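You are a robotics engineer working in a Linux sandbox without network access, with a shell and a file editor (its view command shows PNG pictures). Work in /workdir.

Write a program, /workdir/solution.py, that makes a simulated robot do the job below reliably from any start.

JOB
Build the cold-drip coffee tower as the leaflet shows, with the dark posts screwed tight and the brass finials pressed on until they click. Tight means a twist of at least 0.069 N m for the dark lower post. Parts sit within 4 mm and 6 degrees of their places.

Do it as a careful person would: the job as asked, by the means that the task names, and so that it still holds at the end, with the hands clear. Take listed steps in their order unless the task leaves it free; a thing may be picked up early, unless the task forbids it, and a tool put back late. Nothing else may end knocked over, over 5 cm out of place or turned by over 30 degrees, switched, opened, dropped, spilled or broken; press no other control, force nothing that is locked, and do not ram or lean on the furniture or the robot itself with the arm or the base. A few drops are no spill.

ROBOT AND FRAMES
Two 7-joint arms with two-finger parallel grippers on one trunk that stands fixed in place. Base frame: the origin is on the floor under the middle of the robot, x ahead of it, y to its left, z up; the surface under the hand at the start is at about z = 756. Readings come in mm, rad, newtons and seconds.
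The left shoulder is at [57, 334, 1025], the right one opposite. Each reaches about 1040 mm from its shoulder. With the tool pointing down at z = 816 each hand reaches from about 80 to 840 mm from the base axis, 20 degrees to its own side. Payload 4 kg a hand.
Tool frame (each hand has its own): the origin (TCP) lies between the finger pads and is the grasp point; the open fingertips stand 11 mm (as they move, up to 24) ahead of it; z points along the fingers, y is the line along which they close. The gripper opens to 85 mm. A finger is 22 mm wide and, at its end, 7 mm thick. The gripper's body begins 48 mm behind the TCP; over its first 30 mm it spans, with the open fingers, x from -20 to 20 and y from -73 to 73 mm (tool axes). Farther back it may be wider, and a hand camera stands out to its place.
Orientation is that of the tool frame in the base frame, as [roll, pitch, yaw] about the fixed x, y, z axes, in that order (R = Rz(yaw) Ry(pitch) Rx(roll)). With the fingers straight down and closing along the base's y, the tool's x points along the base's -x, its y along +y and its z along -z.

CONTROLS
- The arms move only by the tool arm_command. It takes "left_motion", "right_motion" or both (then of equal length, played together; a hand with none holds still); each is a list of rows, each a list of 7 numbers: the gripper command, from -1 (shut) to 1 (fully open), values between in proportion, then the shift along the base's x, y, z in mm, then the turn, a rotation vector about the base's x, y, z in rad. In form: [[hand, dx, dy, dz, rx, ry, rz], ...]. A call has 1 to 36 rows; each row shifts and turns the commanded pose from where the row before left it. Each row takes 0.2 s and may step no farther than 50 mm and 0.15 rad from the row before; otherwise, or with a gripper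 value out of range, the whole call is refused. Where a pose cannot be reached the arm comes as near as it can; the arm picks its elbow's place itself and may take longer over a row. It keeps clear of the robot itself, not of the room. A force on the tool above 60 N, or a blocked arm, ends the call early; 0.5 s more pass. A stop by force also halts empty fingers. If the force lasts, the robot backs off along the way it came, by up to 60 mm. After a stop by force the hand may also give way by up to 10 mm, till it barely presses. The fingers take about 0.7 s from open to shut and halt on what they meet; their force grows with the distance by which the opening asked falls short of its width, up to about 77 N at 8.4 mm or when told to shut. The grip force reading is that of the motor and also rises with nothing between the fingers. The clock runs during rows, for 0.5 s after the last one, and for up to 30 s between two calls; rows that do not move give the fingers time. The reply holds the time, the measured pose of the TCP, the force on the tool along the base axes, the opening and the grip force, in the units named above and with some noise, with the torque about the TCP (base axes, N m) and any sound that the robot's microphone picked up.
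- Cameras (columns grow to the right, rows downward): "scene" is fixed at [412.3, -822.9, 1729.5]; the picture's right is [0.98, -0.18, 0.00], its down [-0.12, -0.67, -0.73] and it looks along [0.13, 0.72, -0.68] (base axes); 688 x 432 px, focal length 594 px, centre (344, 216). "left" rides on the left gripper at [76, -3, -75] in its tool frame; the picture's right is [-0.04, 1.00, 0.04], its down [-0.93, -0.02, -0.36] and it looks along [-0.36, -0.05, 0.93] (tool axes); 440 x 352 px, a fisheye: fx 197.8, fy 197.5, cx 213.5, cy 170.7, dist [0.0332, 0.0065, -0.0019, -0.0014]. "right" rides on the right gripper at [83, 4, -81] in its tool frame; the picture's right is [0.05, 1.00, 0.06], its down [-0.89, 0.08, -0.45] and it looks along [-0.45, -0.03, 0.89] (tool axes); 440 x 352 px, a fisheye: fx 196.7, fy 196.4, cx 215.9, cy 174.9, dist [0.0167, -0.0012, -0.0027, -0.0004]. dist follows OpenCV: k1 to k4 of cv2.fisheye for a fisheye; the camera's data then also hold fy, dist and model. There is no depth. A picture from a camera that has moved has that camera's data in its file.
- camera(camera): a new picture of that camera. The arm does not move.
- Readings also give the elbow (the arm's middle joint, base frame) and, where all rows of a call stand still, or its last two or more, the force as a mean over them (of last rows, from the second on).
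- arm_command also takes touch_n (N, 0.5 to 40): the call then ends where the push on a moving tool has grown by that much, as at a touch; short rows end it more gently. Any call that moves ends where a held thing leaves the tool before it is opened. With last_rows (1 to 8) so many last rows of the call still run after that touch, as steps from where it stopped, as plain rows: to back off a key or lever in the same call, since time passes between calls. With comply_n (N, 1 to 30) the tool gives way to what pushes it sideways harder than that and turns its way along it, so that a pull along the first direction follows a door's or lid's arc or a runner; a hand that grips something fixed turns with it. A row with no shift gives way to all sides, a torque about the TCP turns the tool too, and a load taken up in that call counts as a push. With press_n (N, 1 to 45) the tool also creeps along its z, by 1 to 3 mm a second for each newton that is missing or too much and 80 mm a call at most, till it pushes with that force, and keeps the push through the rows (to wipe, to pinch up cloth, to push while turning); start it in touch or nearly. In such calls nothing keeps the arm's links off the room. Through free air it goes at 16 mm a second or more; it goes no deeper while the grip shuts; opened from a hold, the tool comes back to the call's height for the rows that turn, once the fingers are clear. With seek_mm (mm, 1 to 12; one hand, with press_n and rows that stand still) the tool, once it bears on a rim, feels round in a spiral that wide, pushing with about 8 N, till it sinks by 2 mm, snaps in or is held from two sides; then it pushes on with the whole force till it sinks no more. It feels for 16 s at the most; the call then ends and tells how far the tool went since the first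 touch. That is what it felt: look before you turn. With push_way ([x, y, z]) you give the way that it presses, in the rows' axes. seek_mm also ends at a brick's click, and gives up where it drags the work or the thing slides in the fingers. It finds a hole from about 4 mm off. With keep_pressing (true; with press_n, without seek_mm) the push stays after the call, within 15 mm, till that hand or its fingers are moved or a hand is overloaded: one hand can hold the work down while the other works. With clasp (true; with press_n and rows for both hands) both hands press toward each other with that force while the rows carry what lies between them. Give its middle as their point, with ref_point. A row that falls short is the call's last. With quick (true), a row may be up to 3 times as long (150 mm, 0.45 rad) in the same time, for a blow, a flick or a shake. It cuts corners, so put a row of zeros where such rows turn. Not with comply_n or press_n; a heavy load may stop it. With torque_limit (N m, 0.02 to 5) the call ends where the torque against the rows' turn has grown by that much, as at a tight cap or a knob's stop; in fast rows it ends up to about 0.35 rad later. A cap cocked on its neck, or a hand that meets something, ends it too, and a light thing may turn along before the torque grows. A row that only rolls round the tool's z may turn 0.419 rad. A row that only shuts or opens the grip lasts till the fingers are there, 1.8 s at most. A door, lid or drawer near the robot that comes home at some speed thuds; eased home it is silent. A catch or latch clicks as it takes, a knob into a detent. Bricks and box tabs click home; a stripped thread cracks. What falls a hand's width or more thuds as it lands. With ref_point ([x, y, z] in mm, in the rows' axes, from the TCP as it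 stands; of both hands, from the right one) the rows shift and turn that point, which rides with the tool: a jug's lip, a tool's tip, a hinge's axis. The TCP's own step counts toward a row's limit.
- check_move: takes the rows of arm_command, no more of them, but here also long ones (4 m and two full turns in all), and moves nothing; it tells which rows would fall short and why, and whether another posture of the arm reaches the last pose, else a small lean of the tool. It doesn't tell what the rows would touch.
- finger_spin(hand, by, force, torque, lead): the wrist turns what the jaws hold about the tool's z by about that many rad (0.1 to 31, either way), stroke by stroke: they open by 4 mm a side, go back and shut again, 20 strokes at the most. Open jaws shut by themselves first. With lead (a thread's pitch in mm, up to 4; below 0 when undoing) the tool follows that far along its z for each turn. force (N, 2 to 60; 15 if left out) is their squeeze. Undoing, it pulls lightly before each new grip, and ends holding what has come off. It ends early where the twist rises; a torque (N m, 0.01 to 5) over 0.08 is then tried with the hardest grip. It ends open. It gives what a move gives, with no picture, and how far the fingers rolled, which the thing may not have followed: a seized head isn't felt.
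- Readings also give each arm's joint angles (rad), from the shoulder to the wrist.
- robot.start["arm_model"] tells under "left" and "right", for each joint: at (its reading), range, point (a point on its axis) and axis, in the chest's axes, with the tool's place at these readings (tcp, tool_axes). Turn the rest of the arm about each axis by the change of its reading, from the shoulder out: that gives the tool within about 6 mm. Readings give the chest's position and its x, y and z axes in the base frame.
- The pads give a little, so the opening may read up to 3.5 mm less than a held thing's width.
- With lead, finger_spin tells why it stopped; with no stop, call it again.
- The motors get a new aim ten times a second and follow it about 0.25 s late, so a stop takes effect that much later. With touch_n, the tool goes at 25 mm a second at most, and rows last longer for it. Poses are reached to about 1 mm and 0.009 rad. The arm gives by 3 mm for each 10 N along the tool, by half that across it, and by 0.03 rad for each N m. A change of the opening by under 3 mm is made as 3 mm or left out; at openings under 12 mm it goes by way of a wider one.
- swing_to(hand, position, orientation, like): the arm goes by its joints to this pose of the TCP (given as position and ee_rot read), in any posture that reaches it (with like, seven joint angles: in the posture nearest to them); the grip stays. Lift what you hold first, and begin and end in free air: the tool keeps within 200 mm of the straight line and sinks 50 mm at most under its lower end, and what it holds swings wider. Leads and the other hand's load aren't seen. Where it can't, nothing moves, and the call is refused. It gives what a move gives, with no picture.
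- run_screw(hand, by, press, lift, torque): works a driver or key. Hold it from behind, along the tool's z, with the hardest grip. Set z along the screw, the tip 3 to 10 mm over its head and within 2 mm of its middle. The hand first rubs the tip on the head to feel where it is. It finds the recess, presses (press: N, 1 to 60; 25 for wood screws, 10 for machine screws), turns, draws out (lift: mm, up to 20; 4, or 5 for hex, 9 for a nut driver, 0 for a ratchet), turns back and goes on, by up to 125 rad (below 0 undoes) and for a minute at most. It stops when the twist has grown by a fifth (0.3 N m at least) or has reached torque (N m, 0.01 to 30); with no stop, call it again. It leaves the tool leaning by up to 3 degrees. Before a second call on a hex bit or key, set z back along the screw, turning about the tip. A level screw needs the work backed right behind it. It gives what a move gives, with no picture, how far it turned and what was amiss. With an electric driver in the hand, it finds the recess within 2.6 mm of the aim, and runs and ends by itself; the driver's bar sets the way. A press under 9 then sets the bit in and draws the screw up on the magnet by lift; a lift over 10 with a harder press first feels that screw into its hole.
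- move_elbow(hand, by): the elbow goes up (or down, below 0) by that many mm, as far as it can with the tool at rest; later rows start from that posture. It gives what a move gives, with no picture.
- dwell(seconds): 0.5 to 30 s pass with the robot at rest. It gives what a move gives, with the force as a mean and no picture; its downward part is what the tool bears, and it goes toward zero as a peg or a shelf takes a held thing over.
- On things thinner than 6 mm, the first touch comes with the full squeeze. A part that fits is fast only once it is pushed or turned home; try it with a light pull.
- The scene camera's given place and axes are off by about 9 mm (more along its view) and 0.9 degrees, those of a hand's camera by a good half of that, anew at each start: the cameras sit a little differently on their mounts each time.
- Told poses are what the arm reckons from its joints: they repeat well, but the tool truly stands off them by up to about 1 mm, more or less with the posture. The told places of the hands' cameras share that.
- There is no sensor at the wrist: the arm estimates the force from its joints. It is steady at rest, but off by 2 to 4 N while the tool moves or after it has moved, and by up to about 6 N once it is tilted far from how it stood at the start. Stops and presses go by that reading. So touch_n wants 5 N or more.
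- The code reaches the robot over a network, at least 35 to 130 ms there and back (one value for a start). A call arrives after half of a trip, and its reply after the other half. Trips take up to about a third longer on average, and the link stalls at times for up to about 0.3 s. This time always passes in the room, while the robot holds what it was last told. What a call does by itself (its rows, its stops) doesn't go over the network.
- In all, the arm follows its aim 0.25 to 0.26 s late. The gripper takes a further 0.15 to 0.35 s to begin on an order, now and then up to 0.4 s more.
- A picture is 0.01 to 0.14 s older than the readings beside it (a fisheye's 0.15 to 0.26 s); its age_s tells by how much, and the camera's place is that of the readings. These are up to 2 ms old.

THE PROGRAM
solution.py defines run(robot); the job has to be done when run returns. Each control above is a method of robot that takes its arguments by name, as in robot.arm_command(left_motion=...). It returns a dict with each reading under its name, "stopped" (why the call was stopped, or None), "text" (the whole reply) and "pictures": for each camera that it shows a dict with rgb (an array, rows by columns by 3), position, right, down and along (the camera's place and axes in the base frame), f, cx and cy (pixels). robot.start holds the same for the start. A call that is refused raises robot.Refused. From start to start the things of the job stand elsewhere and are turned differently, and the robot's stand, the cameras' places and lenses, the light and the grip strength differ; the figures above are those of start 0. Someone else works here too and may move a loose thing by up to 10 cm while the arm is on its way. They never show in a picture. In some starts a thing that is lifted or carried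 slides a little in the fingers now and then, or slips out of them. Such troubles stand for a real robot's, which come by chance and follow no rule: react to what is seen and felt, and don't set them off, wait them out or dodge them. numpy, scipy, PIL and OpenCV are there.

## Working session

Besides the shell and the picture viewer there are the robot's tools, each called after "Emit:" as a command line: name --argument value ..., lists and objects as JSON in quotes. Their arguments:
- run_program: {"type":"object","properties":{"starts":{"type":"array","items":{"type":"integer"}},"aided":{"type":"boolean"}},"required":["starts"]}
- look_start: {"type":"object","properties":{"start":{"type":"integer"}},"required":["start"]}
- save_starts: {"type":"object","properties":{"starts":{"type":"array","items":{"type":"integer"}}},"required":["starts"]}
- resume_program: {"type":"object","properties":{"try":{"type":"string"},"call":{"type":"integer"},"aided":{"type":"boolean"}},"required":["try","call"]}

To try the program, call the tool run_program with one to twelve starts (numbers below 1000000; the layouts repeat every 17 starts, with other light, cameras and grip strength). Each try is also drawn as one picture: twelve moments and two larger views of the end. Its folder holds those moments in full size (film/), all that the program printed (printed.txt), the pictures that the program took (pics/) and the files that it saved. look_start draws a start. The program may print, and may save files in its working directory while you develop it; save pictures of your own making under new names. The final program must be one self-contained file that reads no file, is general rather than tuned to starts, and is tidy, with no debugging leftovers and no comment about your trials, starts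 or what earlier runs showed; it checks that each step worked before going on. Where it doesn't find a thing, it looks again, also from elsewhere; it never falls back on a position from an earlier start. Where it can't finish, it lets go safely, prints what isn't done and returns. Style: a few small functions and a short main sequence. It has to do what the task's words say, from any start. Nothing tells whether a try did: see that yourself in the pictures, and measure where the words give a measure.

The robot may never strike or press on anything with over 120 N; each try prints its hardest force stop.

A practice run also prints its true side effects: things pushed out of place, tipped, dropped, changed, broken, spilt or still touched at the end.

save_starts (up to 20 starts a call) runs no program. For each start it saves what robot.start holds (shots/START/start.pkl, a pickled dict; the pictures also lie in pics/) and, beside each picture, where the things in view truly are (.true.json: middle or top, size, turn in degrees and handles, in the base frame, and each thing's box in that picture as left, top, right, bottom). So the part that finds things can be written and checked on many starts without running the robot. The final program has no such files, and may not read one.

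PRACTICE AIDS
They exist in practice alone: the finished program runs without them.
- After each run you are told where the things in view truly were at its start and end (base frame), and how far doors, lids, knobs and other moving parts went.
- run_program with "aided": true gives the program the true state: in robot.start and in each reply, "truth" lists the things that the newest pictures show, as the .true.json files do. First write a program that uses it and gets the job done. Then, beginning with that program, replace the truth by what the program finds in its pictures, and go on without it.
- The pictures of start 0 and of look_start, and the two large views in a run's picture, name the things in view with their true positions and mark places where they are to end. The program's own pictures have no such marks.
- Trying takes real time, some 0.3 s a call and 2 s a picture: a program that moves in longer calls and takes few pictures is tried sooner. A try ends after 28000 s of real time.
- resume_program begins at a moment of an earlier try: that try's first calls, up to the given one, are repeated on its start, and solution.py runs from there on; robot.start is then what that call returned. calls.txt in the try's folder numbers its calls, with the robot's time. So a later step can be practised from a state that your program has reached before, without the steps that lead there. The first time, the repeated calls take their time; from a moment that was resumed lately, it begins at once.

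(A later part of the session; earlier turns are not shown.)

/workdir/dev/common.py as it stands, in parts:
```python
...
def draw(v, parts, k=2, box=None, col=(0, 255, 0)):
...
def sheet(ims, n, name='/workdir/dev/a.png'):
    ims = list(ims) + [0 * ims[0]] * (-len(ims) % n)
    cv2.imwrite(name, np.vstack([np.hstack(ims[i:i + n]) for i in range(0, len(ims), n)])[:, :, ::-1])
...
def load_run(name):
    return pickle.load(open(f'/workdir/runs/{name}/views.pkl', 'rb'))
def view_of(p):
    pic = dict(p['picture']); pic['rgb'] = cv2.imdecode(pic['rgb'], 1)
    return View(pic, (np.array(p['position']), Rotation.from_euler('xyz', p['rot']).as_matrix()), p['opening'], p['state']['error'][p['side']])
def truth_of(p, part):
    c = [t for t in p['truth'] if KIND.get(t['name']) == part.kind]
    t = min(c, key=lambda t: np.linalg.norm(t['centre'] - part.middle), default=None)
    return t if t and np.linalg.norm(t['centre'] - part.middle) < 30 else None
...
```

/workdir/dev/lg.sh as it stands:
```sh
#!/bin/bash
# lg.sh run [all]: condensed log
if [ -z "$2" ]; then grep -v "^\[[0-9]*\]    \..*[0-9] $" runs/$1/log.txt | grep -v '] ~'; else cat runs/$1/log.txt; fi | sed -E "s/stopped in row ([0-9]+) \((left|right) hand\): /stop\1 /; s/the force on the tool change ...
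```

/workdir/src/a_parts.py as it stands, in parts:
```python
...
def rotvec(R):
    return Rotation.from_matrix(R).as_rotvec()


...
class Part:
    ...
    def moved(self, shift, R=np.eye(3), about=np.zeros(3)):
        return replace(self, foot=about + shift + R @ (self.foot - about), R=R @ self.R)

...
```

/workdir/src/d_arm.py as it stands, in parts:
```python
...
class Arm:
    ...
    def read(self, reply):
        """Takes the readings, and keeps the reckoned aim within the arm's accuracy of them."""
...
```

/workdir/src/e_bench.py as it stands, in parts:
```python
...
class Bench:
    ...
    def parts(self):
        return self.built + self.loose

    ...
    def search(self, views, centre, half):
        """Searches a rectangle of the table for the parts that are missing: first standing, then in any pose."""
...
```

```bash
cd /workdir && sed -i "s/re.sub(r\"'stops so far\[^'\]\*',? ?\", '', open/re.sub(r\"'(stops so far|hardest press)[^']*',? ?\", '', open/" dev/sm.py && python dev/sm.py 022 | cut -c1-900; dev/lg.sh 022_start44 | sed -n 1,60p | cut -c1-200
```

```text
## 35 q3 1.56 q7 3.06 setbacks 0 
  <filter right 3.94 t45>|
  <finial left 3.25 t0>|[425] load [0, 0, 0] [0, 0, 0] 0.25 T[-0.2 -0.4 1]|
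  <finial left 3.91 t0>|[461] load [0, 0, -1] [0, 0, 0] 0.25 T?|
  <finial right 4.25 t45>|
  <lid right 2.83 t45>
## 36 q3 1.24 q7 2.97 setbacks 0 
  <ASIDEfinial right 4.98 t30>|
  <carafe left 0.44 t15>|[218] SLID [0, 0, 12] [0, 0, 0] 0.42 T[0.2 -0.1 -12]t1|[220] gap [0.5 -0.8 12.5]|
  <pale post right 0.42 t30>|[396] seen [0.1 0 -0] 0.34 T[-1.1 0.4 0.7]|
  <finial right 4.23 t45>|[497] SLID [0, 0, 9] [0, 0, 0] 0.25 T[-0.5 -1.8 0.4]t3|
  <finial right 4.52 t30>|[525] load [-0.4 0.2 1.2] [0, 0, 0] 0.22 T[-1.3 0.4 -0.1]|[530] gap [0.9 -0 8.3]|[531] sought [0.9 -0.3 8.2]|[532] sought [-3.8 1.4 -0.6]
## 37 q3 1.62 q7 2.9 setbacks 0 
  <ASIDEfinial left 4.52 t45>|[70] load [-0.2 0.1 0.1] [0, 0, 0] 0.24 T?|[73] SLID [0, 0, 19] [0, 0, 0] 0.12 T?|
  <dark post left 0.15 t0>|[152] placed [-0.8 1.3 -4.4] [0.6 0.4] 5.12 0.5 T[-0.2 1.3 -1]|
  <finial right 2.89 t0>|[474] load [0.4 0.1 -0.1] [0, 0, 0] 0.22 T?|
  <finial left 4.55 t45>
## 38 q3 1.63 q7 2.97 setbacks 1 
  <shelf left 0.36 t0>|[424] tower [0.3 -0.2 0] -0.02 0.43 T[-0.2 0.3 -0.8]|
  <finial right 3.73 t45>|
  <finial right 3.76 t45>|[476] !! the fingers met something|
  <finial left 3.81 t45>|
  <finial left 3.96 t45>
## 39 q3 2.9 q7 2.82 setbacks 0 
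  <funnel right 1.95 t15>|[234] load [0.7 -0.3 0.8] [0, 0, 0] 0.57 T[-0.1 -0.1 0.2]t23|
  <filter right 2.56 t0>|[332] placed [2 -0 0.8] [0.1 -2.8] 4.58 0.64 T[0.3 0.1 0.7]|
  <finial right 2.5 t0>|[453] load [0, 0, -1] [0, 0, 0] 0.25 T[0 0 -0.9]
## 40 q3 1.54 q7 2.99 setbacks 3 
  <pale post left 0.19 t15>|[348] load [0, 0, 2] [0, 0, 0] 0.54 T[-0.5 0.1 -3.5]t1|[350] gap [0.1 -0 3.4]|
  <shelf left 0.31 t0>|[419] . l 11r g53 t1338 [536.1 404.6 940.5] F [1 0.9 0.2] w 52.4 0.1 [stop11 the held thing left the tool|[419] !! stop11 the held thing left the tool|[433] revisit shelf [0 0 0] 0 T?|[433] found shelf [513.1 410.1 772] 0.0 0.68 T[-0.1 0.9 -0.3]|
  <shelf left 0.29 t0>|[445] . l 11r g53 t1391 [559 392.9 930] F [0.4 0.5 0.2] w 53.2 0.1 [stop11 the held thing left the tool|[445] !! stop11 the held thing left the tool|[459] revisit shelf [0 0 0] 0 T?|[459] found shelf [516.3 404.8 772] 0.0 0.65 T[-0.3 0.2 -0.3]|
  <shelf left 0.3 t0>|[473] SLID [0, 0, 4] [0, 0, 0] 0.5 T[1.5 0.2 -7.3]t1|[475] gap [0.3 -0.1 4.7]|
  <finial left 3.95 t45>|[495] . l 11r g13 t1493 [587.6 -145.7 920.3] F [1.1 -0.8 0.3] w 13.3 0.1 [stop11 the held thing left the tool|[495] !! stop11 the held thing left the tool|[509] revisit finial [0 0 0] 0 T?|[509] found finial [579.8 -142.2 767.6] 0.0 0.78 T[0.2 0.2 0.3]|
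  <finial left 3.94 t45>|
  <finial right 5.21 t45>
## 41 q3 1.49 q7 2.91 setbacks 1 
  <dark post left 0.26 t0>|[108] load [-0 -0.7 -0] [0, 0, 0] 0.26 T[-0.1 -0.5 0.5]|
  <filter right 3.81 t45>|
  <finial left 3.16 t0>|[467] !! the fingers met something|
  <finial left 4.78 t45>
## 44 q3 1.64 q7 3.06 setbacks 8 
  <ASIDEfinial right 6.46 t45>|
  <shelf left 0.49 t0>|[273] load [0, 0, 2] [0, 0, 0] 0.38 T[1.2 -0.8 -3.5]|[275] gap [-0.1 -0.3 40.4]|[276] sought [0.1 -0.4 40.3]|[277] sought [2.3 4.9 27.4]|[278] sought [0.9 7.7 23.3]|[279] sought [0.5 14.6 22.9]|[281] seat [0.4 -0.5 -0] -0.0 0.26 T?|[281] load [0, 0, 2] [0, 0, 0] 0.33 T[1 -0.8 -2.3]t11|[283] gap [-0.3 0.1 46]|[284] sought [0.9 1.7 44.9]|[285] sought [0.8 0.7 120.1]|[286] sought [1.2 0.6 39.5]|[287] sought [3.5 -0.9 37.9]|[288] !! it does not go into its place|[291] load [0, 0, 1] [0, 0, 0] 0.36 T[-0.6 0.1 -3.7]t1|[293] gap [-0.3 -0.3 2.3]|[302] tower [-10.1 9.5 0] -1.03 0.13 T[-18.7 10.8 -0.4]|[302] !! the tower does not look as it should|[310] tower [-10.2 9.6 -0] -0.51 0.12 T[-18.6 10.7 -0.4]|[310] !! the tower does not look as it should|[319] tower [-9.7 10 -0] -0.38 0.12 T[-19.1 10.4 -0.4]|[319] !! the tower does not look as it should|[328] tower [-10 9.4 -0] -0
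## 45 q3 1.68 q7 3.06 setbacks 2 
  <ASIDEfinial right 3.42 t0>|
  <dark post right 0.32 t15>|[172] . r 11r g9 t601 [355.1 -394.6 994.3] F [-0.7 -0.5 -0.5] w 5.7 0.1 [stop10 the held thing left the tool|[172] !! stop10 the held thing left the tool|[186] revisit dark post [0 0 0] 0 T?|[186] found dark post [351.7 -394.3 842.5] 0.0 0.61 T?|
  <pale post right 0.23 t15>|[414] load [0, 0, 2] [0, 0, 0] 0.47 T[0.4 0.5 -3.2]t1|[416] gap [0.1 -0.4 3.1]|
  <finial right 5.88 t30>|[525] gap [0.3 -0.3 2.4]|
  <globe left 0.47 t30>|[555] seen [-0.8 0.8 0] 0.35 T[1.2 -0.7 -0.2]|
  <lid right 1.77 t0>|[582] seen [-0.3 -0.4 0] 0.08 T?|[582] !! it is not where it was|[597] revisit lid [0 0 0] 0 T?|[597] found lid [594.8 -488.6 784.9] 0.0 0.71 T[0.2 -0.4 -0.1]
## 48 q3 2.83 q7 2.86 setbacks 0 
  <funnel right 1.7 t30>|[227] load [0.9 -0.9 1.6] [0, 0, 0] 0.63 T[-1 -0.1 -0.1]t21|[230] load [0, 0, 0] [0, 0, 0] 0.48 T[-0 0.3 0.7]t3|
  <shelf left 0.43 t0>|[262] load [0, 0, 0] [0, 0, 0] 0.43 T[1.9 -0.2 -2.1]|
  <filter right 2.75 t0>|[331] revisit pale post [-0.5 -0.3 0] 0.38 T[-0.1 0.5 -1.3]
## 51 q3 1.51 q7 2.95 setbacks 1 
  <pale post right 0.41 t30>|[361] seen [-0.2 0.2 -0] 0.35 T[0.1 -0.2 0.6]|
  <shelf left 0.32 t0>|[418] SLID [0, 0, 9] [0, 0, 0] 0.36 T[1.2 -0.3 -8.3]t2|[420] gap [0.8 -1.5 5.9]|
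  <finial right 3.57 t45>|
  <finial right 3.59 t45>|[481] seen [0.3 1.3 0] 0.13 T?|[481] !! it is not where it was|[496] revisit finial [-1.3 0 11.9] 0.02 T?|[496] found finial [783.5 -71.7 779.6] 0.0 0.78 T[-0.5 -0.3 0.6]|
  <finial right 3.58 t45>|
  <finial right 3.65 t45>
## 52 q3 1.64 q7 3.01 setbacks 0 
  <shelf left 0.49 t0>|[251] gap [-0.1 -1 33.1]|[252] sought [0.1 -0.9 -0.4]|
  <filter right 3.95 t45>|
  <pale post left 0.2 t0>|[323] seen [-0.2 -0 -0] 0.35 T[0.5 -0.6 0.1]|
  <finial right 4.26 t45>|
  <lid right 2.84 t45>
{'seen': [0.08, 0.37, 0.52], 'load': [0.22, 0.27, 0.48], 'seat': [0.26, 0.57, 0.65], 'tower': [0.43, 0.49, 0.63], 'placed': [0.45, 0.49, 0.6]}
[53] found pale post [ 506.3 -298.8 838.5] 0.0 0.48 T[ 0.7 -0.2 -0.4]
[53] found finial [ 426. -466.3 774.4] 0.0 0.47 T[ 1. -1.7 0.2]
[61] == ASIDEfinial right 6.46 tilt 45.0 [ 426.6 -466.2 762.8] [ 432.8 -179.3 775.4]
[63] seen [0.8 0.5 0. ] 0.49 T[-0.4 -2.3 0.2]
[66] load [-0.3 -0.6 0.2] [0, 0, 0] 0.37 T[ 0.1 -2.3 0.2]
[70] load [0, 0, 0] [0, 0, 0] 0.28 T[0.5 1.7 0.2]
[72] . r 17r g12 {touch_n: 7} t215 [ 430.4 -168.3 802.5] F [1.7 0.5 0.2] w 19.5 57.9 q7 0.3 tz 0.03 ["stop16 TOUCH"]
[72] gap [-0.5 0.2 -1.3]
[80] == dark post right 0.1 tilt 0.0 [ 444.7 -236. 775.4] [ 514.7 -130. 800.4]
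[82] seen [-0.3 -0. -0. ] 0.45 T[ 0.6 0.1 -0.4]
[85] load [ 0.2 -0.3 -0.3] [0, 0, 0] 0.49 T[ 0.7 0. -0.4]
[88] seat [-0.2 0.4 -0. ] -0.03 0.67 T[ 0.7 0.3 -0.4]
[88] load [0, 0, 1] [0, 0, 0] 0.35 T[ 0.4 -0.8 -1.6]
[90] . r 15r g9 {touch_n: 7} t257 [ 514.7 -129.5 905.9] F [-0.5 0.8 2. ] w 16.6 36.6 q7 -1.97 tz 0.21 ["stop14 TOUCH"]
[90] gap [ 0.2 -0.1 -0.5]
[98] tower [-0.2 0.2 -0. ] -0.15 0.69 T[ 0.7 0.4 -0.4]
[98] placed [-0.1 -0.3 -0.5] [0. 0.2] 0.72 0.56 T[ 0.6 -0.3 -1.4]
[102] . finger r {by: 31} t349 [ 515. -129.9 906.9] F [ 0.3 -0.1 -1.1] w 25.3 0.1 q7 -3.06 tz 0.17 [fingers rolled: 16.057, strokes: 6]
[104] . finger r {by: 31} t397 [ 515. -130.2 906. ] F [0.6 1.4 1.6] w 25.3 0.0 q7 -0.87 tz 0.12 [fingers rolled: 6.632, strokes: 5, stopped: the twist at the wrist rose to the torque asked for]
[107] . r 25r g0 {press_n: 15, torque_limit: 0.14} t407 [ 515.2 -130.1 906.1] F [-0.3 0.6 0.5] w 17.3 57.4 q7 -0.18 tz 0.11 [stop11 the torque grew by the amount asked; the commanded pose is now the m
[107] twist 3.71 stop11 the torque grew by the amount asked; the commanded pose is now the measured one
[108] . r 25r g0 {press_n: 15, torque_limit: 0.14} t410 [ 515.2 -130. 906. ] F [-0.5 -0.3 -0.1] w 17.3 57.6 q7 -0.21 tz -0.13 [stop10 the torque grew by the amount asked; the commanded pose is now the
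[108] twist 1.95 stop10 the torque grew by the amount asked; the commanded pose is now the measured one
[109] . r 25r g0 {press_n: 15, torque_limit: 0.14} t412 [ 515.3 -129.9 906. ] F [ 0. -0.5 0.2] w 17.3 58.0 q7 -0.23 tz 0.08 [stop9 the torque grew by the amount asked; the commanded pose is now the me
[109] twist 0.97 stop9 the torque grew by the amount asked; the commanded pose is now the measured one
[117] tower [-0. 0.1 -0. ] 0.05 0.68 T[ 0.7 -0.7 -0.4]
[123] == dark post right 0.2 tilt 0.0 [ 430.2 -332.3 775.4] [516. -22.1 800.4]
[125] seen [-0.1 -0.1 -0. ] 0.49 T?
[128] load [ 0.4 -0.1 -0.4] [0, 0, 0] 0.52 T?
[131] seat [ 0.1 -0.1 -0. ] 0.03 0.7 T[ 0.6 -0.6 -0.4]
[131] load [0, 0, 1] [0, 0, 0] 0.4 T?
[133] . r 15r g9 {touch_n: 7} t465 [515.9 -21.7 905.8] F [-0.3 0.4 2.1] w 16.3 38.0 q7 -1.0 tz 0.22 ["stop13 TOUCH"]
[133] gap [-0.1 0.5 -0.7]
[141] tower [ 0. -0.1 -0. ] -0.1 0.65 T[ 0.7 -0.6 -0.4]
[141] placed [-0.2 0. 0. ] [-0.2 0.5] 0.83 0.45 T?
[145] . finger r {by: 31} t552 [516.3 -21.2 906.8] F [0.3 1.2 0.4] w 25.3 0.0 q7 -3.05 tz -0.05 [fingers rolled: 15.882, strokes: 6]
[147] . finger r {by: 31} t599 [515.3 -21.9 906.3] F [ 2.4 0.3 -0.2] w 25.3 0.1 q7 -0.17 tz -0.01 [fingers rolled: 6.912, strokes: 5, stopped: the twist at the wrist rose to the torque asked for]
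[150] . r 25r g0 {press_n: 15, torque_limit: 0.14} t609 [515.6 -21.6 906.3] F [-0.1 -0.8 1.5] w 16.3 57.5 q7 -0.05 tz 0.06 [stop10 the torque grew by the amount asked; the commanded pose is now the me
[150] twist 1.61 stop10 the torque grew by the amount asked; the commanded pose is now the measured one
[151] . r 25r g0 {press_n: 15, torque_limit: 0.14} t611 [515.6 -21.5 906.2] F [0.2 0.1 0.8] w 16.3 57.3 q7 -0.06 tz 0.07 [stop9 the torque grew by the amount asked; the commanded pose is now the measu
[151] twist 0.4 stop9 the torque grew by the amount asked; the commanded pose is now the measured one
[159] tower [-0.2 0.4 -0. ] 0.2 0.63 T[ 0.9 -0. -0.4]
[165] == dark post right 0.23 tilt 15.0 [ 420.7 -286.9 775.4] [608.2 -76.8 800.4]
[167] seen [-0.3 -0.2 0. ] 0.37 T[ 0.6 0.2 -0.4]
[170] load [-0.5 -0.1 0. ] [0, 0, 0] 0.41 T[-0.4 0.2 -0.4]
[173] seat [0.4 0.1 0. ] 0.04 0.67 T[ 0.5 -0.1 -0.4]
[173] load [0, 0, 0] [0, 0, 0] 0.39 T[ 0.5 -1. -0.6]
[175] . r 15r g9 {touch_n: 7} t671 [607.9 -79.9 905.6] F [0.4 0.2 2.2] w 16.3 57.2 q7 0.74 tz 0.0 ["stop14 TOUCH"]
[175] gap [ 1. -0.4 -0.4]
[183] tower [ 0.3 -0.7 -0. ] -0.41 0.61 T[ 0.6 -0.4 -0.4]
[183] placed [ 0.4 0.2 -1. ] [-0. 0.1] 1.15 0.49 T[ 0.6 -0.1 -1.4]
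[187] . finger r {by: 31} t759 [609.1 -77.5 906.5] F [ 0.3 -0.4 -0.6] w 25.3 0.0 q7 -2.92 tz 0.05 [fingers rolled: 15.708, strokes: 6]
[189] . finger r {by: 31} t811 [609.3 -77.6 904.4] F [ 0.7 -0.7 -0.5] w 25.3 0.0 q7 -0.12 tz 0.04 [fingers rolled: 7.069, strokes: 5, stopped: the twist at the wrist rose to the torque asked for]
[192] . r 25r g0 {press_n: 15, torque_limit: 0.14} t821 [609.5 -77.3 904.5] F [ 1.3 -0.2 1.7] w 17.3 58.2 q7 -0.06 tz 0.09 [stop10 the torque grew by the amount asked; the commanded pose is now the me
[192] twist 3.14 stop10 the torque grew by the amount asked; the commanded pose is now the measured one
[193] . r 25r g0 {press_n: 15, torque_limit: 0.14} t826 [609.4 -77.3 904.5] F [0.3 0.1 0.3] w 17.3 57.6 q7 -0.22 tz 0.17 [stop17 the torque grew by the amount asked; the commanded pose is now the meas
[193] twist 10.03 stop17 the torque grew by the amount asked; the commanded pose is now the measured one
[194] . r 25r g0 {press_n: 15, torque_limit: 0.14} t829 [609.4 -77.3 904.4] F [ 0.8 -0.7 -0.6] w 16.6 58.2 q7 -0.31 tz 0.1 [stop14 the torque grew by the amount asked; the commanded pose is now the me
[194] twist 5.67 stop14 the torque grew by the amount asked; the commanded pose is now the measured one
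[195] . r 25r g0 {press_n: 15, torque_limit: 0.12} t831 [609.4 -77.3 904.4] F [ 1.1 -0.4 -0.3] w 16.6 57.3 q7 -0.33 tz 0.04 [stop9 the torque grew by the amount asked; the commanded pose is now the me
```

```bash
cd /workdir && cat > dev/rg.sh <<'E'
#!/bin/bash
# rg.sh run a b
dev/lg.sh $1 all | awk -F'[][]' -v a=$2 -v b=$3 '$2>=a && $2<=b' | sed -E 's/ q7 [-0-9.]+ tz [-0-9.]+//; s/stops so far: [0-9]+//' | cut -c1-${4:-230}
E
chmod +x dev/rg.sh; dev/rg.sh 022_start44 248 289; echo; dev/rg.sh 022_start38 472 477; echo; dev/rg.sh 022_start41 463 468; grep -h "== shelf" -A16 runs/02[12]*/log.txt | grep -E "gap|sought" | awk '{printf "%s ", $0; if (NR%4==0) print ""}' | tr -s ' '
```

```text
[248] . r 16r g63 t939 [546.5 -76.7 983.4] F [ 0.5 -0.2 0.9] w 64.0 0.0 
[250] . r 16r g63 t943 [546.6 -76.7 982.9] F [ 1.7 -0.8 0.1] w 63.7 0.1 
[251] tower [0. 0.1 0. ] -0.01 0.63 T[ 0.7 -0.6 -0.4]
[251] placed [ 0.3 -0. 0.7] [-1.8 -0. ] 1.52 0.73 T[ 1.1 -0.5 -0.3]
[252] . r 25r g63 t951 [ 214.7 -640. 1180.9] F [ 0.6 -0.5 0.2] w 64.0 0.1 
[253] . swing_ r t952 [ 214.4 -639.7 1180.1] F [-0.1 -0.5 -0.3] w 64.0 0.1 
[254] . l 30r g85 t959 [545.2 -77.2 983.4] F [-1.2 1.1 0.5] w 85.1 0.0 
[256] . l 16r g85 t963 [546.9 -76.3 983.7] F [-0.2 -0.2 0.1] w 85.1 0.1 
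[258] . l 16r g85 t967 [547. -76.8 983.5] F [ 0.4 -0.6 -0.2] w 85.1 0.1 
[259] tower [ 0.5 0. -0. ] 0.42 0.63 T[ 0.2 -0.7 -0.4]
[260] . l 12r g85 t970 [496.7 200.1 950.7] F [-2.5 -1. 1.3] w 85.1 0.0 
[262] . l 16r g85 t974 [496.5 200.1 950.4] F [-0.7 -0.2 1.9] w 85.1 0.1 
[264] . l 16r g85 t978 [496.6 200. 950.7] F [-0.6 0.5 0.6] w 85.1 0.0 
[265] ~ revisit shelf [ 0.2 0.5 -0. ] 0.64 T[ 0.9 0.7 -0.7]
[265] == shelf left 0.49 tilt 0.0 [497.1 201.3 786.7] [546.8 -76.3 902.2]
[266] . l 32r g71 t987 [544.8 197.3 825.9] F [-1.4 2.2 -0.9] w 71.0 0.0 
[267] seen [-0.2 0.1 0. ] 0.53 T[ 1. 0.7 -0.7]
[268] . l 7r g71 {touch_n: 8} t989 [544.6 197.5 799.2] F [-2.2 0.1 1.3] w 71.0 0.1 
[269] . l 1r g51 t991 [544.7 197.7 799.7] F [-2.5 0.6 2.1] w 58.9 56.5 
[270] load [-0.8 -0.6 -0. ] [0, 0, 0] 0.53 T[-1.3 -0.3 -0.7]
[271] . l 11r g51 t994 [544.9 197.4 960.7] F [ 0.4 0.7 -2.3] w 58.2 53.6 
[272] . l 21r g51 t999 [510.8 -45.2 971.4] F [-0.6 0.9 -0.2] w 58.2 53.8 
[273] seat [-0. 0.7 0. ] -0.01 0.5 T[ 0.2 -1.4 -0.4]
[273] load [0, 0, 2] [0, 0, 0] 0.38 T[ 1.2 -0.8 -3.5]
[274] . l 3r g51 t1001 [510.8 -45.2 956.7] F [-2.5 0.1 0.4] w 58.2 53.5 
[275] . l 34r g51 {touch_n: 7} t1003 [510.7 -45.7 955.6] F [-2.1 0.5 1.3] w 58.2 53.3 ["stop6 TOUCH"]
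[275] gap [-0.1 -0.3 40.4]
[276] . l 15r g51 {press_n: 10} t1006 [510.9 -45.8 955.5] F [-3. 0.9 9. ] w 58.2 54.1 
[276] sought [ 0.1 -0.4 40.3]
[277] . l 3r g51 {press_n: 10, seek_mm: 4} t1014 [513.1 -40.5 942.6] F [-1.8 -0.4 1.1] w 58.2 54.0 [went: [2.1, 5.2, -13.0], stop3 it sank and bears again, or is held from two sides; the commanded pose is now the measured one]
[277] sought [ 2.3 4.9 27.4]
[278] . l 3r g51 {press_n: 10, seek_mm: 4} t1031 [511.7 -37.7 938.5] F [ 7.2 -1.4 6.6] w 58.2 53.9 [went: [-1.5, 2.6, -3.4]]
[278] sought [ 0.9 7.7 23.3]
[279] . l 3r g51 {press_n: 22, seek_mm: 4} t1048 [511.3 -30.8 938.1] F [5.3 0.3 5.9] w 58.2 53.8 [went: [-0.3, 7.2, -0.4]]
[279] sought [ 0.5 14.6 22.9]
[280] . l 12r g51 t1051 [506.6 -32.5 958.9] F [ 0.5 -0.5 -17.1] w 58.2 53.6 
[281] seat [ 0.4 -0.5 -0. ] -0.0 0.26 T?
[281] load [0, 0, 2] [0, 0, 0] 0.33 T[ 1. -0.8 -2.3]t11
[282] . l 4r g51 t1053 [510.9 -45.5 963.1] F [ -1.4 1. -17.2] w 58.2 53.6 
[283] . l 36r g51 {touch_n: 7} t1055 [510.5 -45.3 961.2] F [ -1.2 1.8 -13.4] w 58.2 53.9 ["stop6 TOUCH"]
[283] gap [-0.3 0.1 46. ]
[284] . l 15r g51 {press_n: 10} t1059 [511.7 -43.7 960.1] F [-2.4 3.6 -4.7] w 58.2 53.3 
[284] sought [ 0.9 1.7 44.9]
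[285] . l 3r g51 {press_n: 10, seek_mm: 4} t1076 [ 511.6 -44.7 1035.3] F [-1. -0.6 0.4] w 58.2 53.8 [went: [0.1, -0.9, 75.3]]
[285] sought [ 0.8 0.7 120.1]
[286] . l 3r g51 {press_n: 10, seek_mm: 4} t1088 [512. -44.8 954.7] F [-2.7 0. 2.1] w 58.2 54.0 
[286] sought [ 1.2 0.6 39.5]
[287] . l 3r g51 {press_n: 22, seek_mm: 4} t1106 [514.3 -46.3 953.1] F [ 0.4 -1.3 6.4] w 58.2 53.8 [went: [1.1, -0.5, -0.7]]
[287] sought [ 3.5 -0.9 37.9]
[288] . l 7r g51 t1108 [513.5 -45.4 964.6] F [ 0.2 -1.4 -0.2] w 58.2 53.8 
[288] SETBACK it does not go into its place
[289] . l 3r g51 t1110 [513.3 -45.3 969.4] F [ 0.8 -1.6 -0.7] w 58.2 53.6 

[472] . r 16r g33 t1544 [ 661.1 -166.8 952. ] F [-0.8 -1.2 -0.4] w 32.9 0.0 
[473] ~ revisit finial [ 0.5 -0.1 0. ] 0.72 T?
[473] ~ revisit finial [ 0.2 -0.1 0. ] 0.75 T[-0.4 -0.5 -0.7]
[473] == finial right 3.76 tilt 45.0 [ 662.4 -166.5 761.7] [ 580.4 168.9 1026. ]
[474] . r 18r g33 t1549 [ 663.2 -175.9 816.1] F [-0.1 -0.7 -0.6] w 32.9 0.0 
[475] seen [-0.1 0.3 0. ] 0.59 T[-0.3 -0.8 -0.7]
[476] . r 7r g33 {touch_n: 8} t1551 [ 664.6 -177.1 792.4] F [ 2.4 -2.2 -0.5] w 32.9 0.1 ["stop7 TOUCH"]
[476] SETBACK the fingers met something
[477] . r 1r g33 t1552 [ 664. -177.1 792.7] F [ 3. -3.6 -0.4] w 32.9 0.1 

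[463] . l 16r g32 t1427 [478.6 -98.1 944.9] F [ 0. -0.2 -0.8] w 32.0 0.0 
[464] ~ revisit finial [ 0.3 -0. -0. ] 0.78 T[-0.3 -0.4 0.5]
[464] == finial left 3.16 tilt 0.0 [469.3 -99.6 757.5] [ 533.1 78.3 1011.2]
[465] . l 19r g32 t1432 [469.6 -99.1 809.9] F [-0.4 0.1 -1.1] w 32.0 0.0 
[466] seen [-0.4 -0.2 0. ] 0.62 T[ 0.1 -0.3 0.5]
[467] . l 7r g32 {touch_n: 8} t1434 [469.3 -99.3 788.6] F [-0.8 0.3 1.6] w 32.0 0.0 ["stop7 TOUCH"]
[467] SETBACK the fingers met something
[468] . l 1r g32 t1435 [469.3 -99.4 788.6] F [-0.6 0.1 1.2] w 32.0 0.1 
[270] gap [-0.4 -0.1 34.3] [271] sought [-0.1 -0.3 -0.1] [423] gap [-0. 0.5 0.1] [261] gap [-0.1 -0.7 0.2] 
[414] gap [-0.2 0.3 0.7] [259] gap [-0.1 0.4 35.1] [260] sought [ 0. 0.6 34.8] [261] sought [-0.8 0.8 0.4] 
[413] gap [-0.2 0. 0.8] [257] gap [ 0.3 0.2 -0. ] [406] gap [ 0.4 -0.2 0.5] [270] gap [-0.1 -0. -0.1] 
[424] gap [-0.1 -0.4 0.6] [248] gap [-0.1 0.1 0.4] [394] gap [ 0.2 -0.2 1.1] [265] gap [0.2 0.5 0.3] 
[423] gap [0.9 0. 0.8] [271] gap [-0.3 -0. -0.4] [425] gap [-0.1 0. -0.5] [264] gap [-0.4 0.4 -0.1] 
[420] gap [0.2 0.5 0.3] [293] gap [ 0.7 -0.3 0.2] [441] gap [1.5 0.4 1.3] [258] gap [-0.3 -0.1 35.4] 
[259] sought [-0.5 -0.4 35. ] [260] sought [-0.9 0.9 -0. ] [409] gap [ 0.5 -0.3 0.4] [262] gap [-0.4 0.6 -0. ] 
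[420] gap [0.2 0.3 0. ] [250] gap [-0.3 -0.4 -0.1] [403] gap [ 0.1 -0.3 -0.2] [279] gap [-0.3 0.4 0.1] 
[436] gap [ 0.3 -0.3 -0.1] [294] gap [ 0.7 -0.4 0.1] [453] gap [ 0.6 -0.6 1. ] [263] gap [-0. 0.3 0.3] 
[415] gap [0.2 0.4 1.2] [272] gap [0.2 0.6 0.4] [429] gap [ 0.1 -0.5 1.3] [271] gap [-0.3 -0.1 -0.4] 
[475] gap [ 0.3 -0.1 4.7] [261] gap [-0.1 0.4 0. ] [414] gap [ 0.1 -0.8 0.7] [275] gap [-0.1 -0.3 40.4] 
[276] sought [ 0.1 -0.4 40.3] [277] sought [ 2.3 4.9 27.4] [295] gap [0.1 0.4 0.2] [440] gap [-0.2 0. 0.7] 
[264] gap [-0. 0.6 0.7] [419] gap [0. 0.3 2. ] [263] gap [-0.3 0.2 -0.1] [420] gap [ 0.8 -1.5 5.9] 
[251] gap [-0.1 -1. 33.1] [252] sought [ 0.1 -0.9 -0.4] [404] gap [ 0.2 -0.1 0.3] 
```

```bash
cd /workdir && cat dev/show.py; python dev/show.py 022_start44 270,273,281 - 2
```

```text
# show.py run n,n,.. [kind|x,y,z] [zoom] [half]: pictures with the model drawn in
from common import *
ims = []; ns = list(map(int, sys.argv[2].split(','))); at = sys.argv[3] if sys.argv[3:] else None; k = float(sys.argv[4]) if sys.argv[4:] else 1; h = int(sys.argv[5]) if sys.argv[5:] else 170
for p in load_run(sys.argv[1]):
    if p['n'] in ns:
        v = view_of(p); S = p['state']; parts = [Part(**d) for d in S['built'] + S['loose']]
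        if S['load'][p['side']]: parts.append(Part(**S['load'][p['side']]).moved(*v.tool))
        c = None if not at or at == '-' else np.array(eval(at), float) if ',' in at else [q for q in parts if q.kind == at][-1].middle
        ims.append(draw(v, parts, k, None if c is None else (c, h)))
sheet(ims, min(3, len(ims)))
```

View /workdir/dev/a.png

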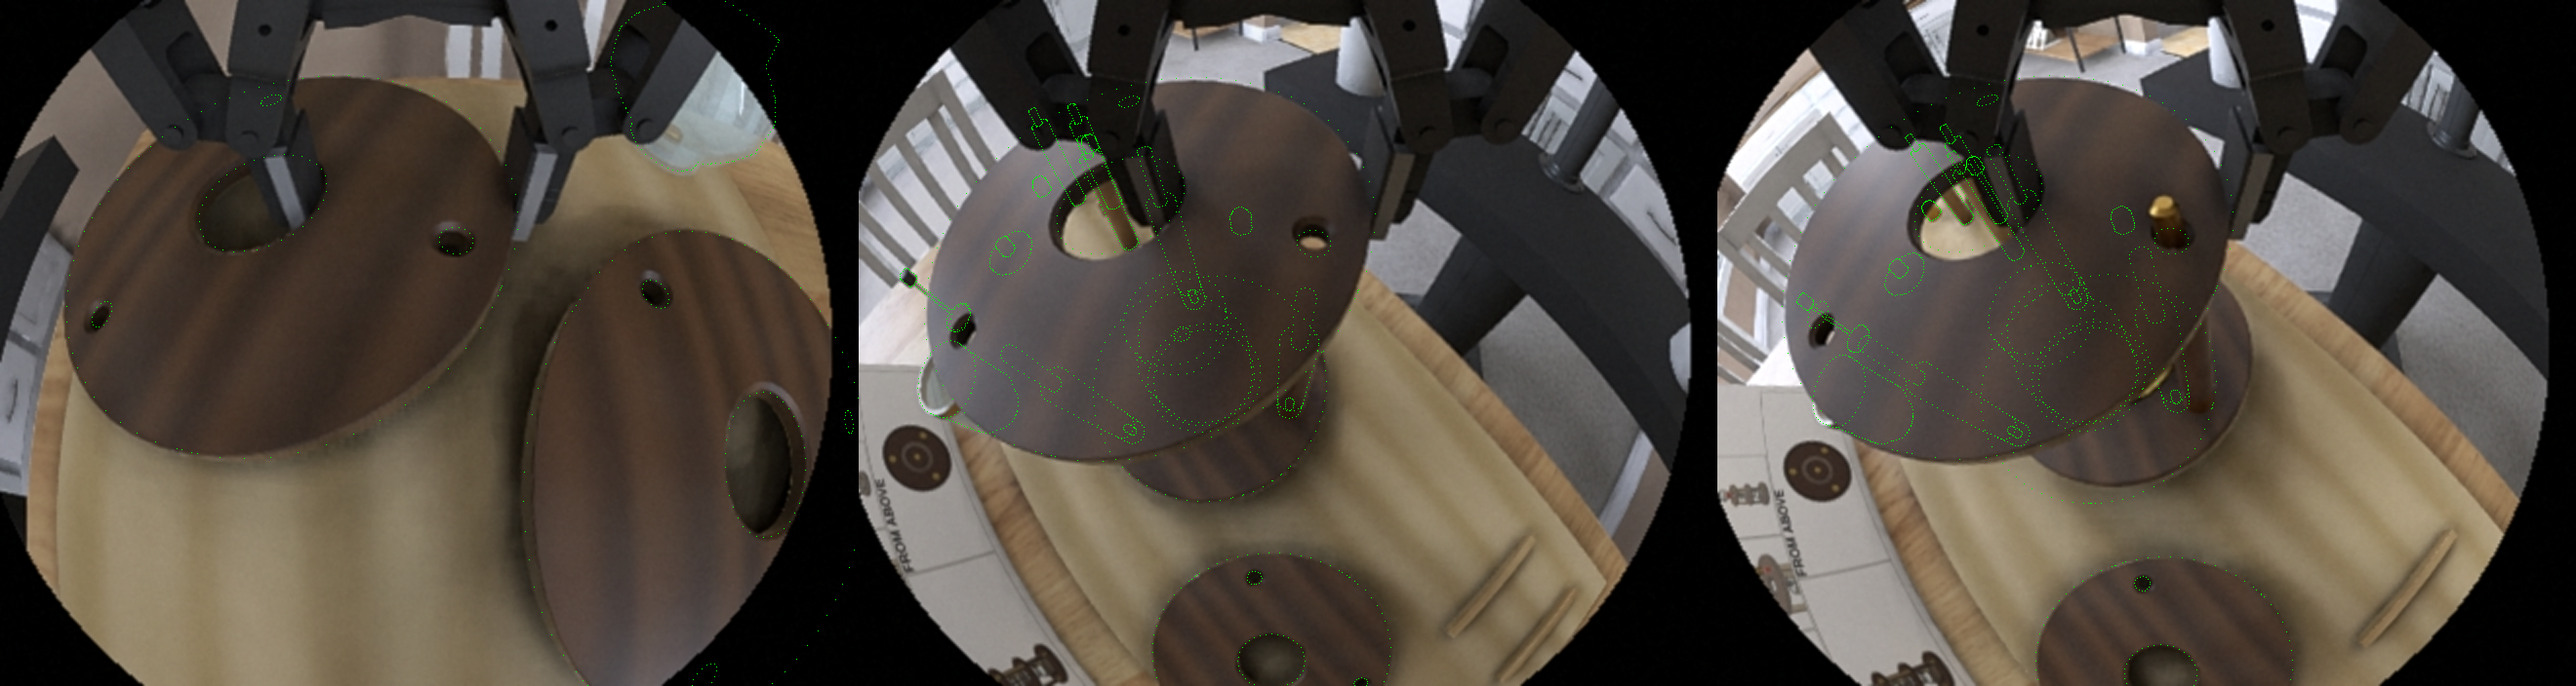

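```bash
cd /workdir && cat > dev/ff.py <<'E'
from common import *
# shelf alignment errors at the seat picture
for f in sorted(glob.glob('/workdir/runs/02[12]*/views.pkl')):
    name=f.split('/')[-2]; P=load_run(name); L=open(f[:-9]+'log.txt').read()
    for i,p in enumerate(P):
        ld=p['state']['load'][p['side']]
        if ld and ld['kind']=='shelf' and f"[{p['n']}] seat" in L:
            R=Rotation.from_euler('xyz',p['rot']).as_matrix(); s=Part(**ld).moved(np.array(p['position']),R); b=Part(**p['state']['built'][0])
            ts,tb=truth_of(p,s),truth_of(p,b); gap=re.search(rf"\[{p['n']+2}\] gap (.*)",L)
            if not(ts and tb): continue
            w=lambda a:(a+60)%120-60
            es,eb=w(ts['yaw']+90-np.degrees(rotvec(s.R)[2])),w(tb['yaw']+90-np.degrees(rotvec(b.R)[2]))
            d=(ts['centre']-s.middle)-(tb['centre']-b.middle)*[1,1,0]
            print(name[2:],p['n'],p['side'][0],'d',d.round(1),'tool',(d@R)[:2].round(1),'yaw',round(es,1),round(eb,1),'tilt',ts['tilt'],round(np.degrees(np.arccos(-R[2,2]))),gap and gap.group(1).split()[-1 if gap.group(1)[-2]!=' ' else -2])
E
python dev/ff.py
```

```text
1_start18 268 l d [0.5 0.7 0.9] tool [-0.  -0.8] yaw 0.3 -0.6 tilt 0 0 34.3]
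1_start18 421 l d [ 0.3 -0.1  1.6] tool [ 0.  -0.3] yaw -0.4 -0.3 tilt 0 0 0.1]
1_start23 259 l d [ 0.1  1.2 -0.4] tool [-0.1 -1.2] yaw -0.1 -0.0 tilt 0 0 0.2]
1_start23 412 l d [-1.1 -0.9  0.6] tool [1.3 0.6] yaw -0.4 -0.1 tilt 0 0 0.7]
1_start24 257 l d [ 0.1 -1.7  0.8] tool [-1.3  1. ] yaw -0.4 0.3 tilt 0 0 35.1]
1_start24 411 l d [-0.4 -1.5  0.5] tool [-0.6  1.5] yaw -0.6 0.3 tilt 0 0 0.8]
1_start25 255 l d [ 0.  -0.5  0.7] tool [0.1 0.5] yaw -0.4 -0.1 tilt 0 13 -0.
1_start25 404 r d [-0.5 -0.2  1.2] tool [ 0.  -0.3] yaw 0.0 0.0 tilt 0 24 0.5]
1_start26 268 l d [ 1.4 -0.4 -1.1] tool [0.5 1.4] yaw 0.5 -0.1 tilt 0 0 -0.1]
1_start26 422 l d [ 1.5 -1.1 -1.3] tool [-0.3  1.8] yaw -0.2 -0.2 tilt 0 0 0.6]
1_start28 246 r d [ 0.6 -2.   0.1] tool [0.7 2. ] yaw 0.6 -0.2 tilt 0 0 0.4]
1_start28 392 r d [-0.3  1.4 -0.4] tool [-0.6 -1.3] yaw 0.1 -0.2 tilt 0 0 1.1]
1_start29 263 l d [ 0.3 -1.6  1. ] tool [-1.1  1.2] yaw -0.5 -0.6 tilt 0 0 0.3]
1_start29 421 l d [ 0.9 -0.7  0.9] tool [-0.2  1.1] yaw 0.7 -0.4 tilt 0 0 0.8]
1_start30 269 l d [0.6 0.2 0.8] tool [-0.6 -0.2] yaw 0.5 -0.4 tilt 1 0 -0.4]
1_start30 423 l d [0.5 0.9 0.3] tool [-1.   0.2] yaw -0.8 -0.7 tilt 0 0 -0.5]
1_start31 262 l d [ 0.8 -1.1  0.7] tool [ 0.3 -1.3] yaw 0.3 0.1 tilt 0 0 -0.1]
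1_start31 418 l d [-0.4 -2.  -0.1] tool [-0.7  1.9] yaw 0.3 0.1 tilt 0 0 0.3]
1_start32 291 l d [-1.6 -1.   0.9] tool [-1.3 -1.4] yaw 0.4 -0.5 tilt 0 0 0.2]
1_start32 439 l d [-0.8 -1.6  0.3] tool [-1.8 -0.1] yaw -0.1 -0.3 tilt 0 0 1.3]
1_start33 256 l d [ 0.3 -0.  -0.5] tool [-0.2 -0.2] yaw 0.1 0.1 tilt 0 0 35.4]
1_start33 407 r d [-0.3  2.3 -0.1] tool [2.1 0.9] yaw 0.7 -0.3 tilt 0 0 0.4]
1_start34 260 l d [ 1.1 -0.8  1.3] tool [0.7 1.1] yaw 0.4 0.2 tilt 1 0 -0.
1_start34 418 l d [ 0.2 -0.6  0. ] tool [-0.4  0.4] yaw -0.3 0.4 tilt 0 0 0.
2_start35 248 l d [0.8 0.6 1.4] tool [ 0.3 -0.9] yaw 0.1 -0.8 tilt 0 0 -0.1]
2_start35 401 l d [0.8 0.9 0.8] tool [1.1 0.5] yaw 0.5 -0.8 tilt 0 0 -0.2]
2_start36 277 l d [ 0.5 -0.8  0.8] tool [-0.1  0.9] yaw -0.5 -0.7 tilt 0 0 0.1]
2_start36 434 l d [0.9 0.  0.9] tool [ 0.5 -0.9] yaw -1.0 -0.6 tilt 0 12 -0.1]
2_start37 292 l d [-2.   0.4 -0.1] tool [-1.   1.7] yaw -0.3 0.0 tilt 0 0 0.1]
2_start37 451 l d [-0.   0.1 -0.5] tool [-0.1 -0. ] yaw 0.2 0.4 tilt 0 0 1.
2_start38 261 l d [ 1.  -0.4 -0.8] tool [0.2 1.1] yaw -0.4 -0.6 tilt 0 0 0.3]
2_start38 413 l d [ 0.6 -0.6 -0.4] tool [ 0.4 -0.8] yaw -0.6 -0.4 tilt 0 0 1.2]
2_start39 270 l d [ 0.3 -1.4 -0.2] tool [0.1 1.5] yaw 0.1 -0.1 tilt 0 0 0.4]
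2_start39 427 l d [ 0.6 -0.2  0.3] tool [-0.1 -0.7] yaw -0.4 -0.1 tilt 0 0 1.3]
2_start40 269 l d [ 0.1 -1.1  0.5] tool [ 0.8 -0.8] yaw 0.4 -0.3 tilt 1 0 -0.4]
2_start40 473 l d [ 1.1 -0.6 -4. ] tool [0.9 0.8] yaw -0.7 -0.4 tilt 1 0 4.7]
2_start41 259 l d [ 0.7 -0.8  1.2] tool [-0.3  1. ] yaw -0.5 -0.4 tilt 0 0 0.
2_start41 412 l d [0.2 0.9 0.4] tool [-0.6 -0.7] yaw 0.4 -0.5 tilt 0 0 0.7]
2_start44 273 l d [ 1.  -0.1 -2.1] tool [0.6 0.8] yaw 4.7 -0.4 tilt 0 0 40.4]
2_start45 293 r d [-0.3 -1.2 -0.8] tool [-0.2  1.2] yaw -0.9 0.3 tilt 0 0 0.2]
2_start45 438 r d [ 1.   0.3 -0.4] tool [ 0.9 -0.5] yaw -0.7 0.2 tilt 0 0 0.7]
2_start48 262 l d [ 1.  -0.2 -0.9] tool [-0.5 -0.9] yaw -0.4 0.4 tilt 0 0 0.7]
2_start48 417 l d [-0.2 -1.5 -0.2] tool [-0.4  1.4] yaw 0.7 0.4 tilt 0 0 2.
2_start51 261 l d [ 0.6 -0.9  0.4] tool [0.2 1. ] yaw -0.4 -0.3 tilt 0 0 -0.1]
2_start51 418 l d [ 1.  -0.4 -5.1] tool [-0.1 -1.1] yaw -0.3 -0.2 tilt 2 0 5.9]
2_start52 249 l d [0.3 1.1 0.5] tool [-0.4 -1.1] yaw 0.5 -0.2 tilt 0 0 33.1]
2_start52 402 l d [1.6 0.6 0.1] tool [-1.  -1.3] yaw -0.5 -0.1 tilt 0 0 0.3]
```

```bash
cd /workdir && cat > dev/fg.py <<'E'
from common import *
ims=[]
for name,n in (('022_start41',466),('022_start38',475),('022_start36',528)):
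    p=[p for p in load_run(name) if p['n']==n][0]; v=view_of(p); S=p['state']; parts=[Part(**d) for d in S['built']+S['loose']]
    if S['load'][p['side']]: parts.append(Part(**S['load'][p['side']]).moved(*v.tool))
    ims.append(draw(v,parts,2,(v.tool[0]+30*v.tool[1][:,2],220)))
sheet(ims,3)
E
python dev/fg.py; dev/rg.sh 022_start36 521 545 170 | grep -v " 16r "
```

```text
[521] . r 25r g32 t1635 [ 424.8 -322.6 804.4] F [-0.6 -1.1 0.2] w 32.5 0.1 
[522] seen [ 0.5 -0.1 -0. ] 0.52 T[-1.2 0.6 -0.1]
[523] . r 7r g32 {touch_n: 8} t1637 [ 425.3 -322.5 779.1] F [-0.6 -0.3 0. ] w 32.5 0.1 
[524] . r 1r g12 t1639 [ 425.3 -322.5 779.2] F [-0.7 -0.3 0.1] w 19.2 31.2 
[525] load [-0.4 0.2 1.2] [0, 0, 0] 0.22 T[-1.3 0.4 -0.1]
[526] . r 11r g12 t1642 [ 425.7 -322.6 950.1] F [ 0.8 -0.6 -1.4] w 19.2 31.1 
[527] . r 31r g12 t1648 [ 680.3 -39.5 1066.8] F [ 0.3 -2.8 -0.2] w 19.2 31.0 
[528] seat [0.6 0. 0. ] -0.15 0.6 T[-1.5 -0.5 0.5]
[528] load [0, 0, 1] [0, 0, 0] 0.34 T[ 1. -0.3 -0.7]
[529] . r 3r g12 t1650 [ 680.4 -39.4 1052. ] F [ 0.7 -0.1 -0.4] w 19.2 31.3 
[530] . r 14r g12 {touch_n: 7} t1652 [ 680.6 -39.2 1048.5] F [ 1.1 -0.8 0.5] w 19.2 31.2 ["stop8 TOUCH"]
[530] gap [ 0.9 -0. 8.3]
[531] . r 15r g12 {press_n: 10} t1656 [ 680.6 -39.5 1048.4] F [ 0.6 -0.9 9.9] w 19.2 31.2 
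[531] sought [ 0.9 -0.3 8.2]
[532] . r 3r g12 {press_n: 10, seek_mm: 4} t1665 [ 675.9 -37.8 1039.6] F [ 1. -1.7 -0.3] w 19.2 30.6 [went: [-4.7, 1.7, -9.1], heard: snap, stop3 it sank and bears again,
[532] sought [-3.8 1.4 -0.6]
[533] . r 1r g32 t1666 [ 675.9 -37.8 1039.5] F [ 0.2 -1.5 -0.4] w 32.0 0.0 
[534] . r 7r g32 t1668 [ 675.8 -38.2 1079.7] F [ 0.8 -1.2 -0.5] w 32.0 0.0 
[535] . r 8r g32 t1671 [ 618.9 -33.3 1079.5] F [ 0.4 -1.3 -0.5] w 32.0 0.1 
[540] tower [-0.1 -0.1 0. ] 0.12 0.57 T[-0.7 -0.2 0.5]
[540] placed [-0.9 0.1 -1. ] [-0.7 -4. ] 2.12 0.63 T[-1.7 0.4 -1.1]t1
[541] . r 3r g32 t1680 [ 618.7 -33.2 1078. ] F [ 1.9 -0.4 -0.1] w 32.0 0.0 
```

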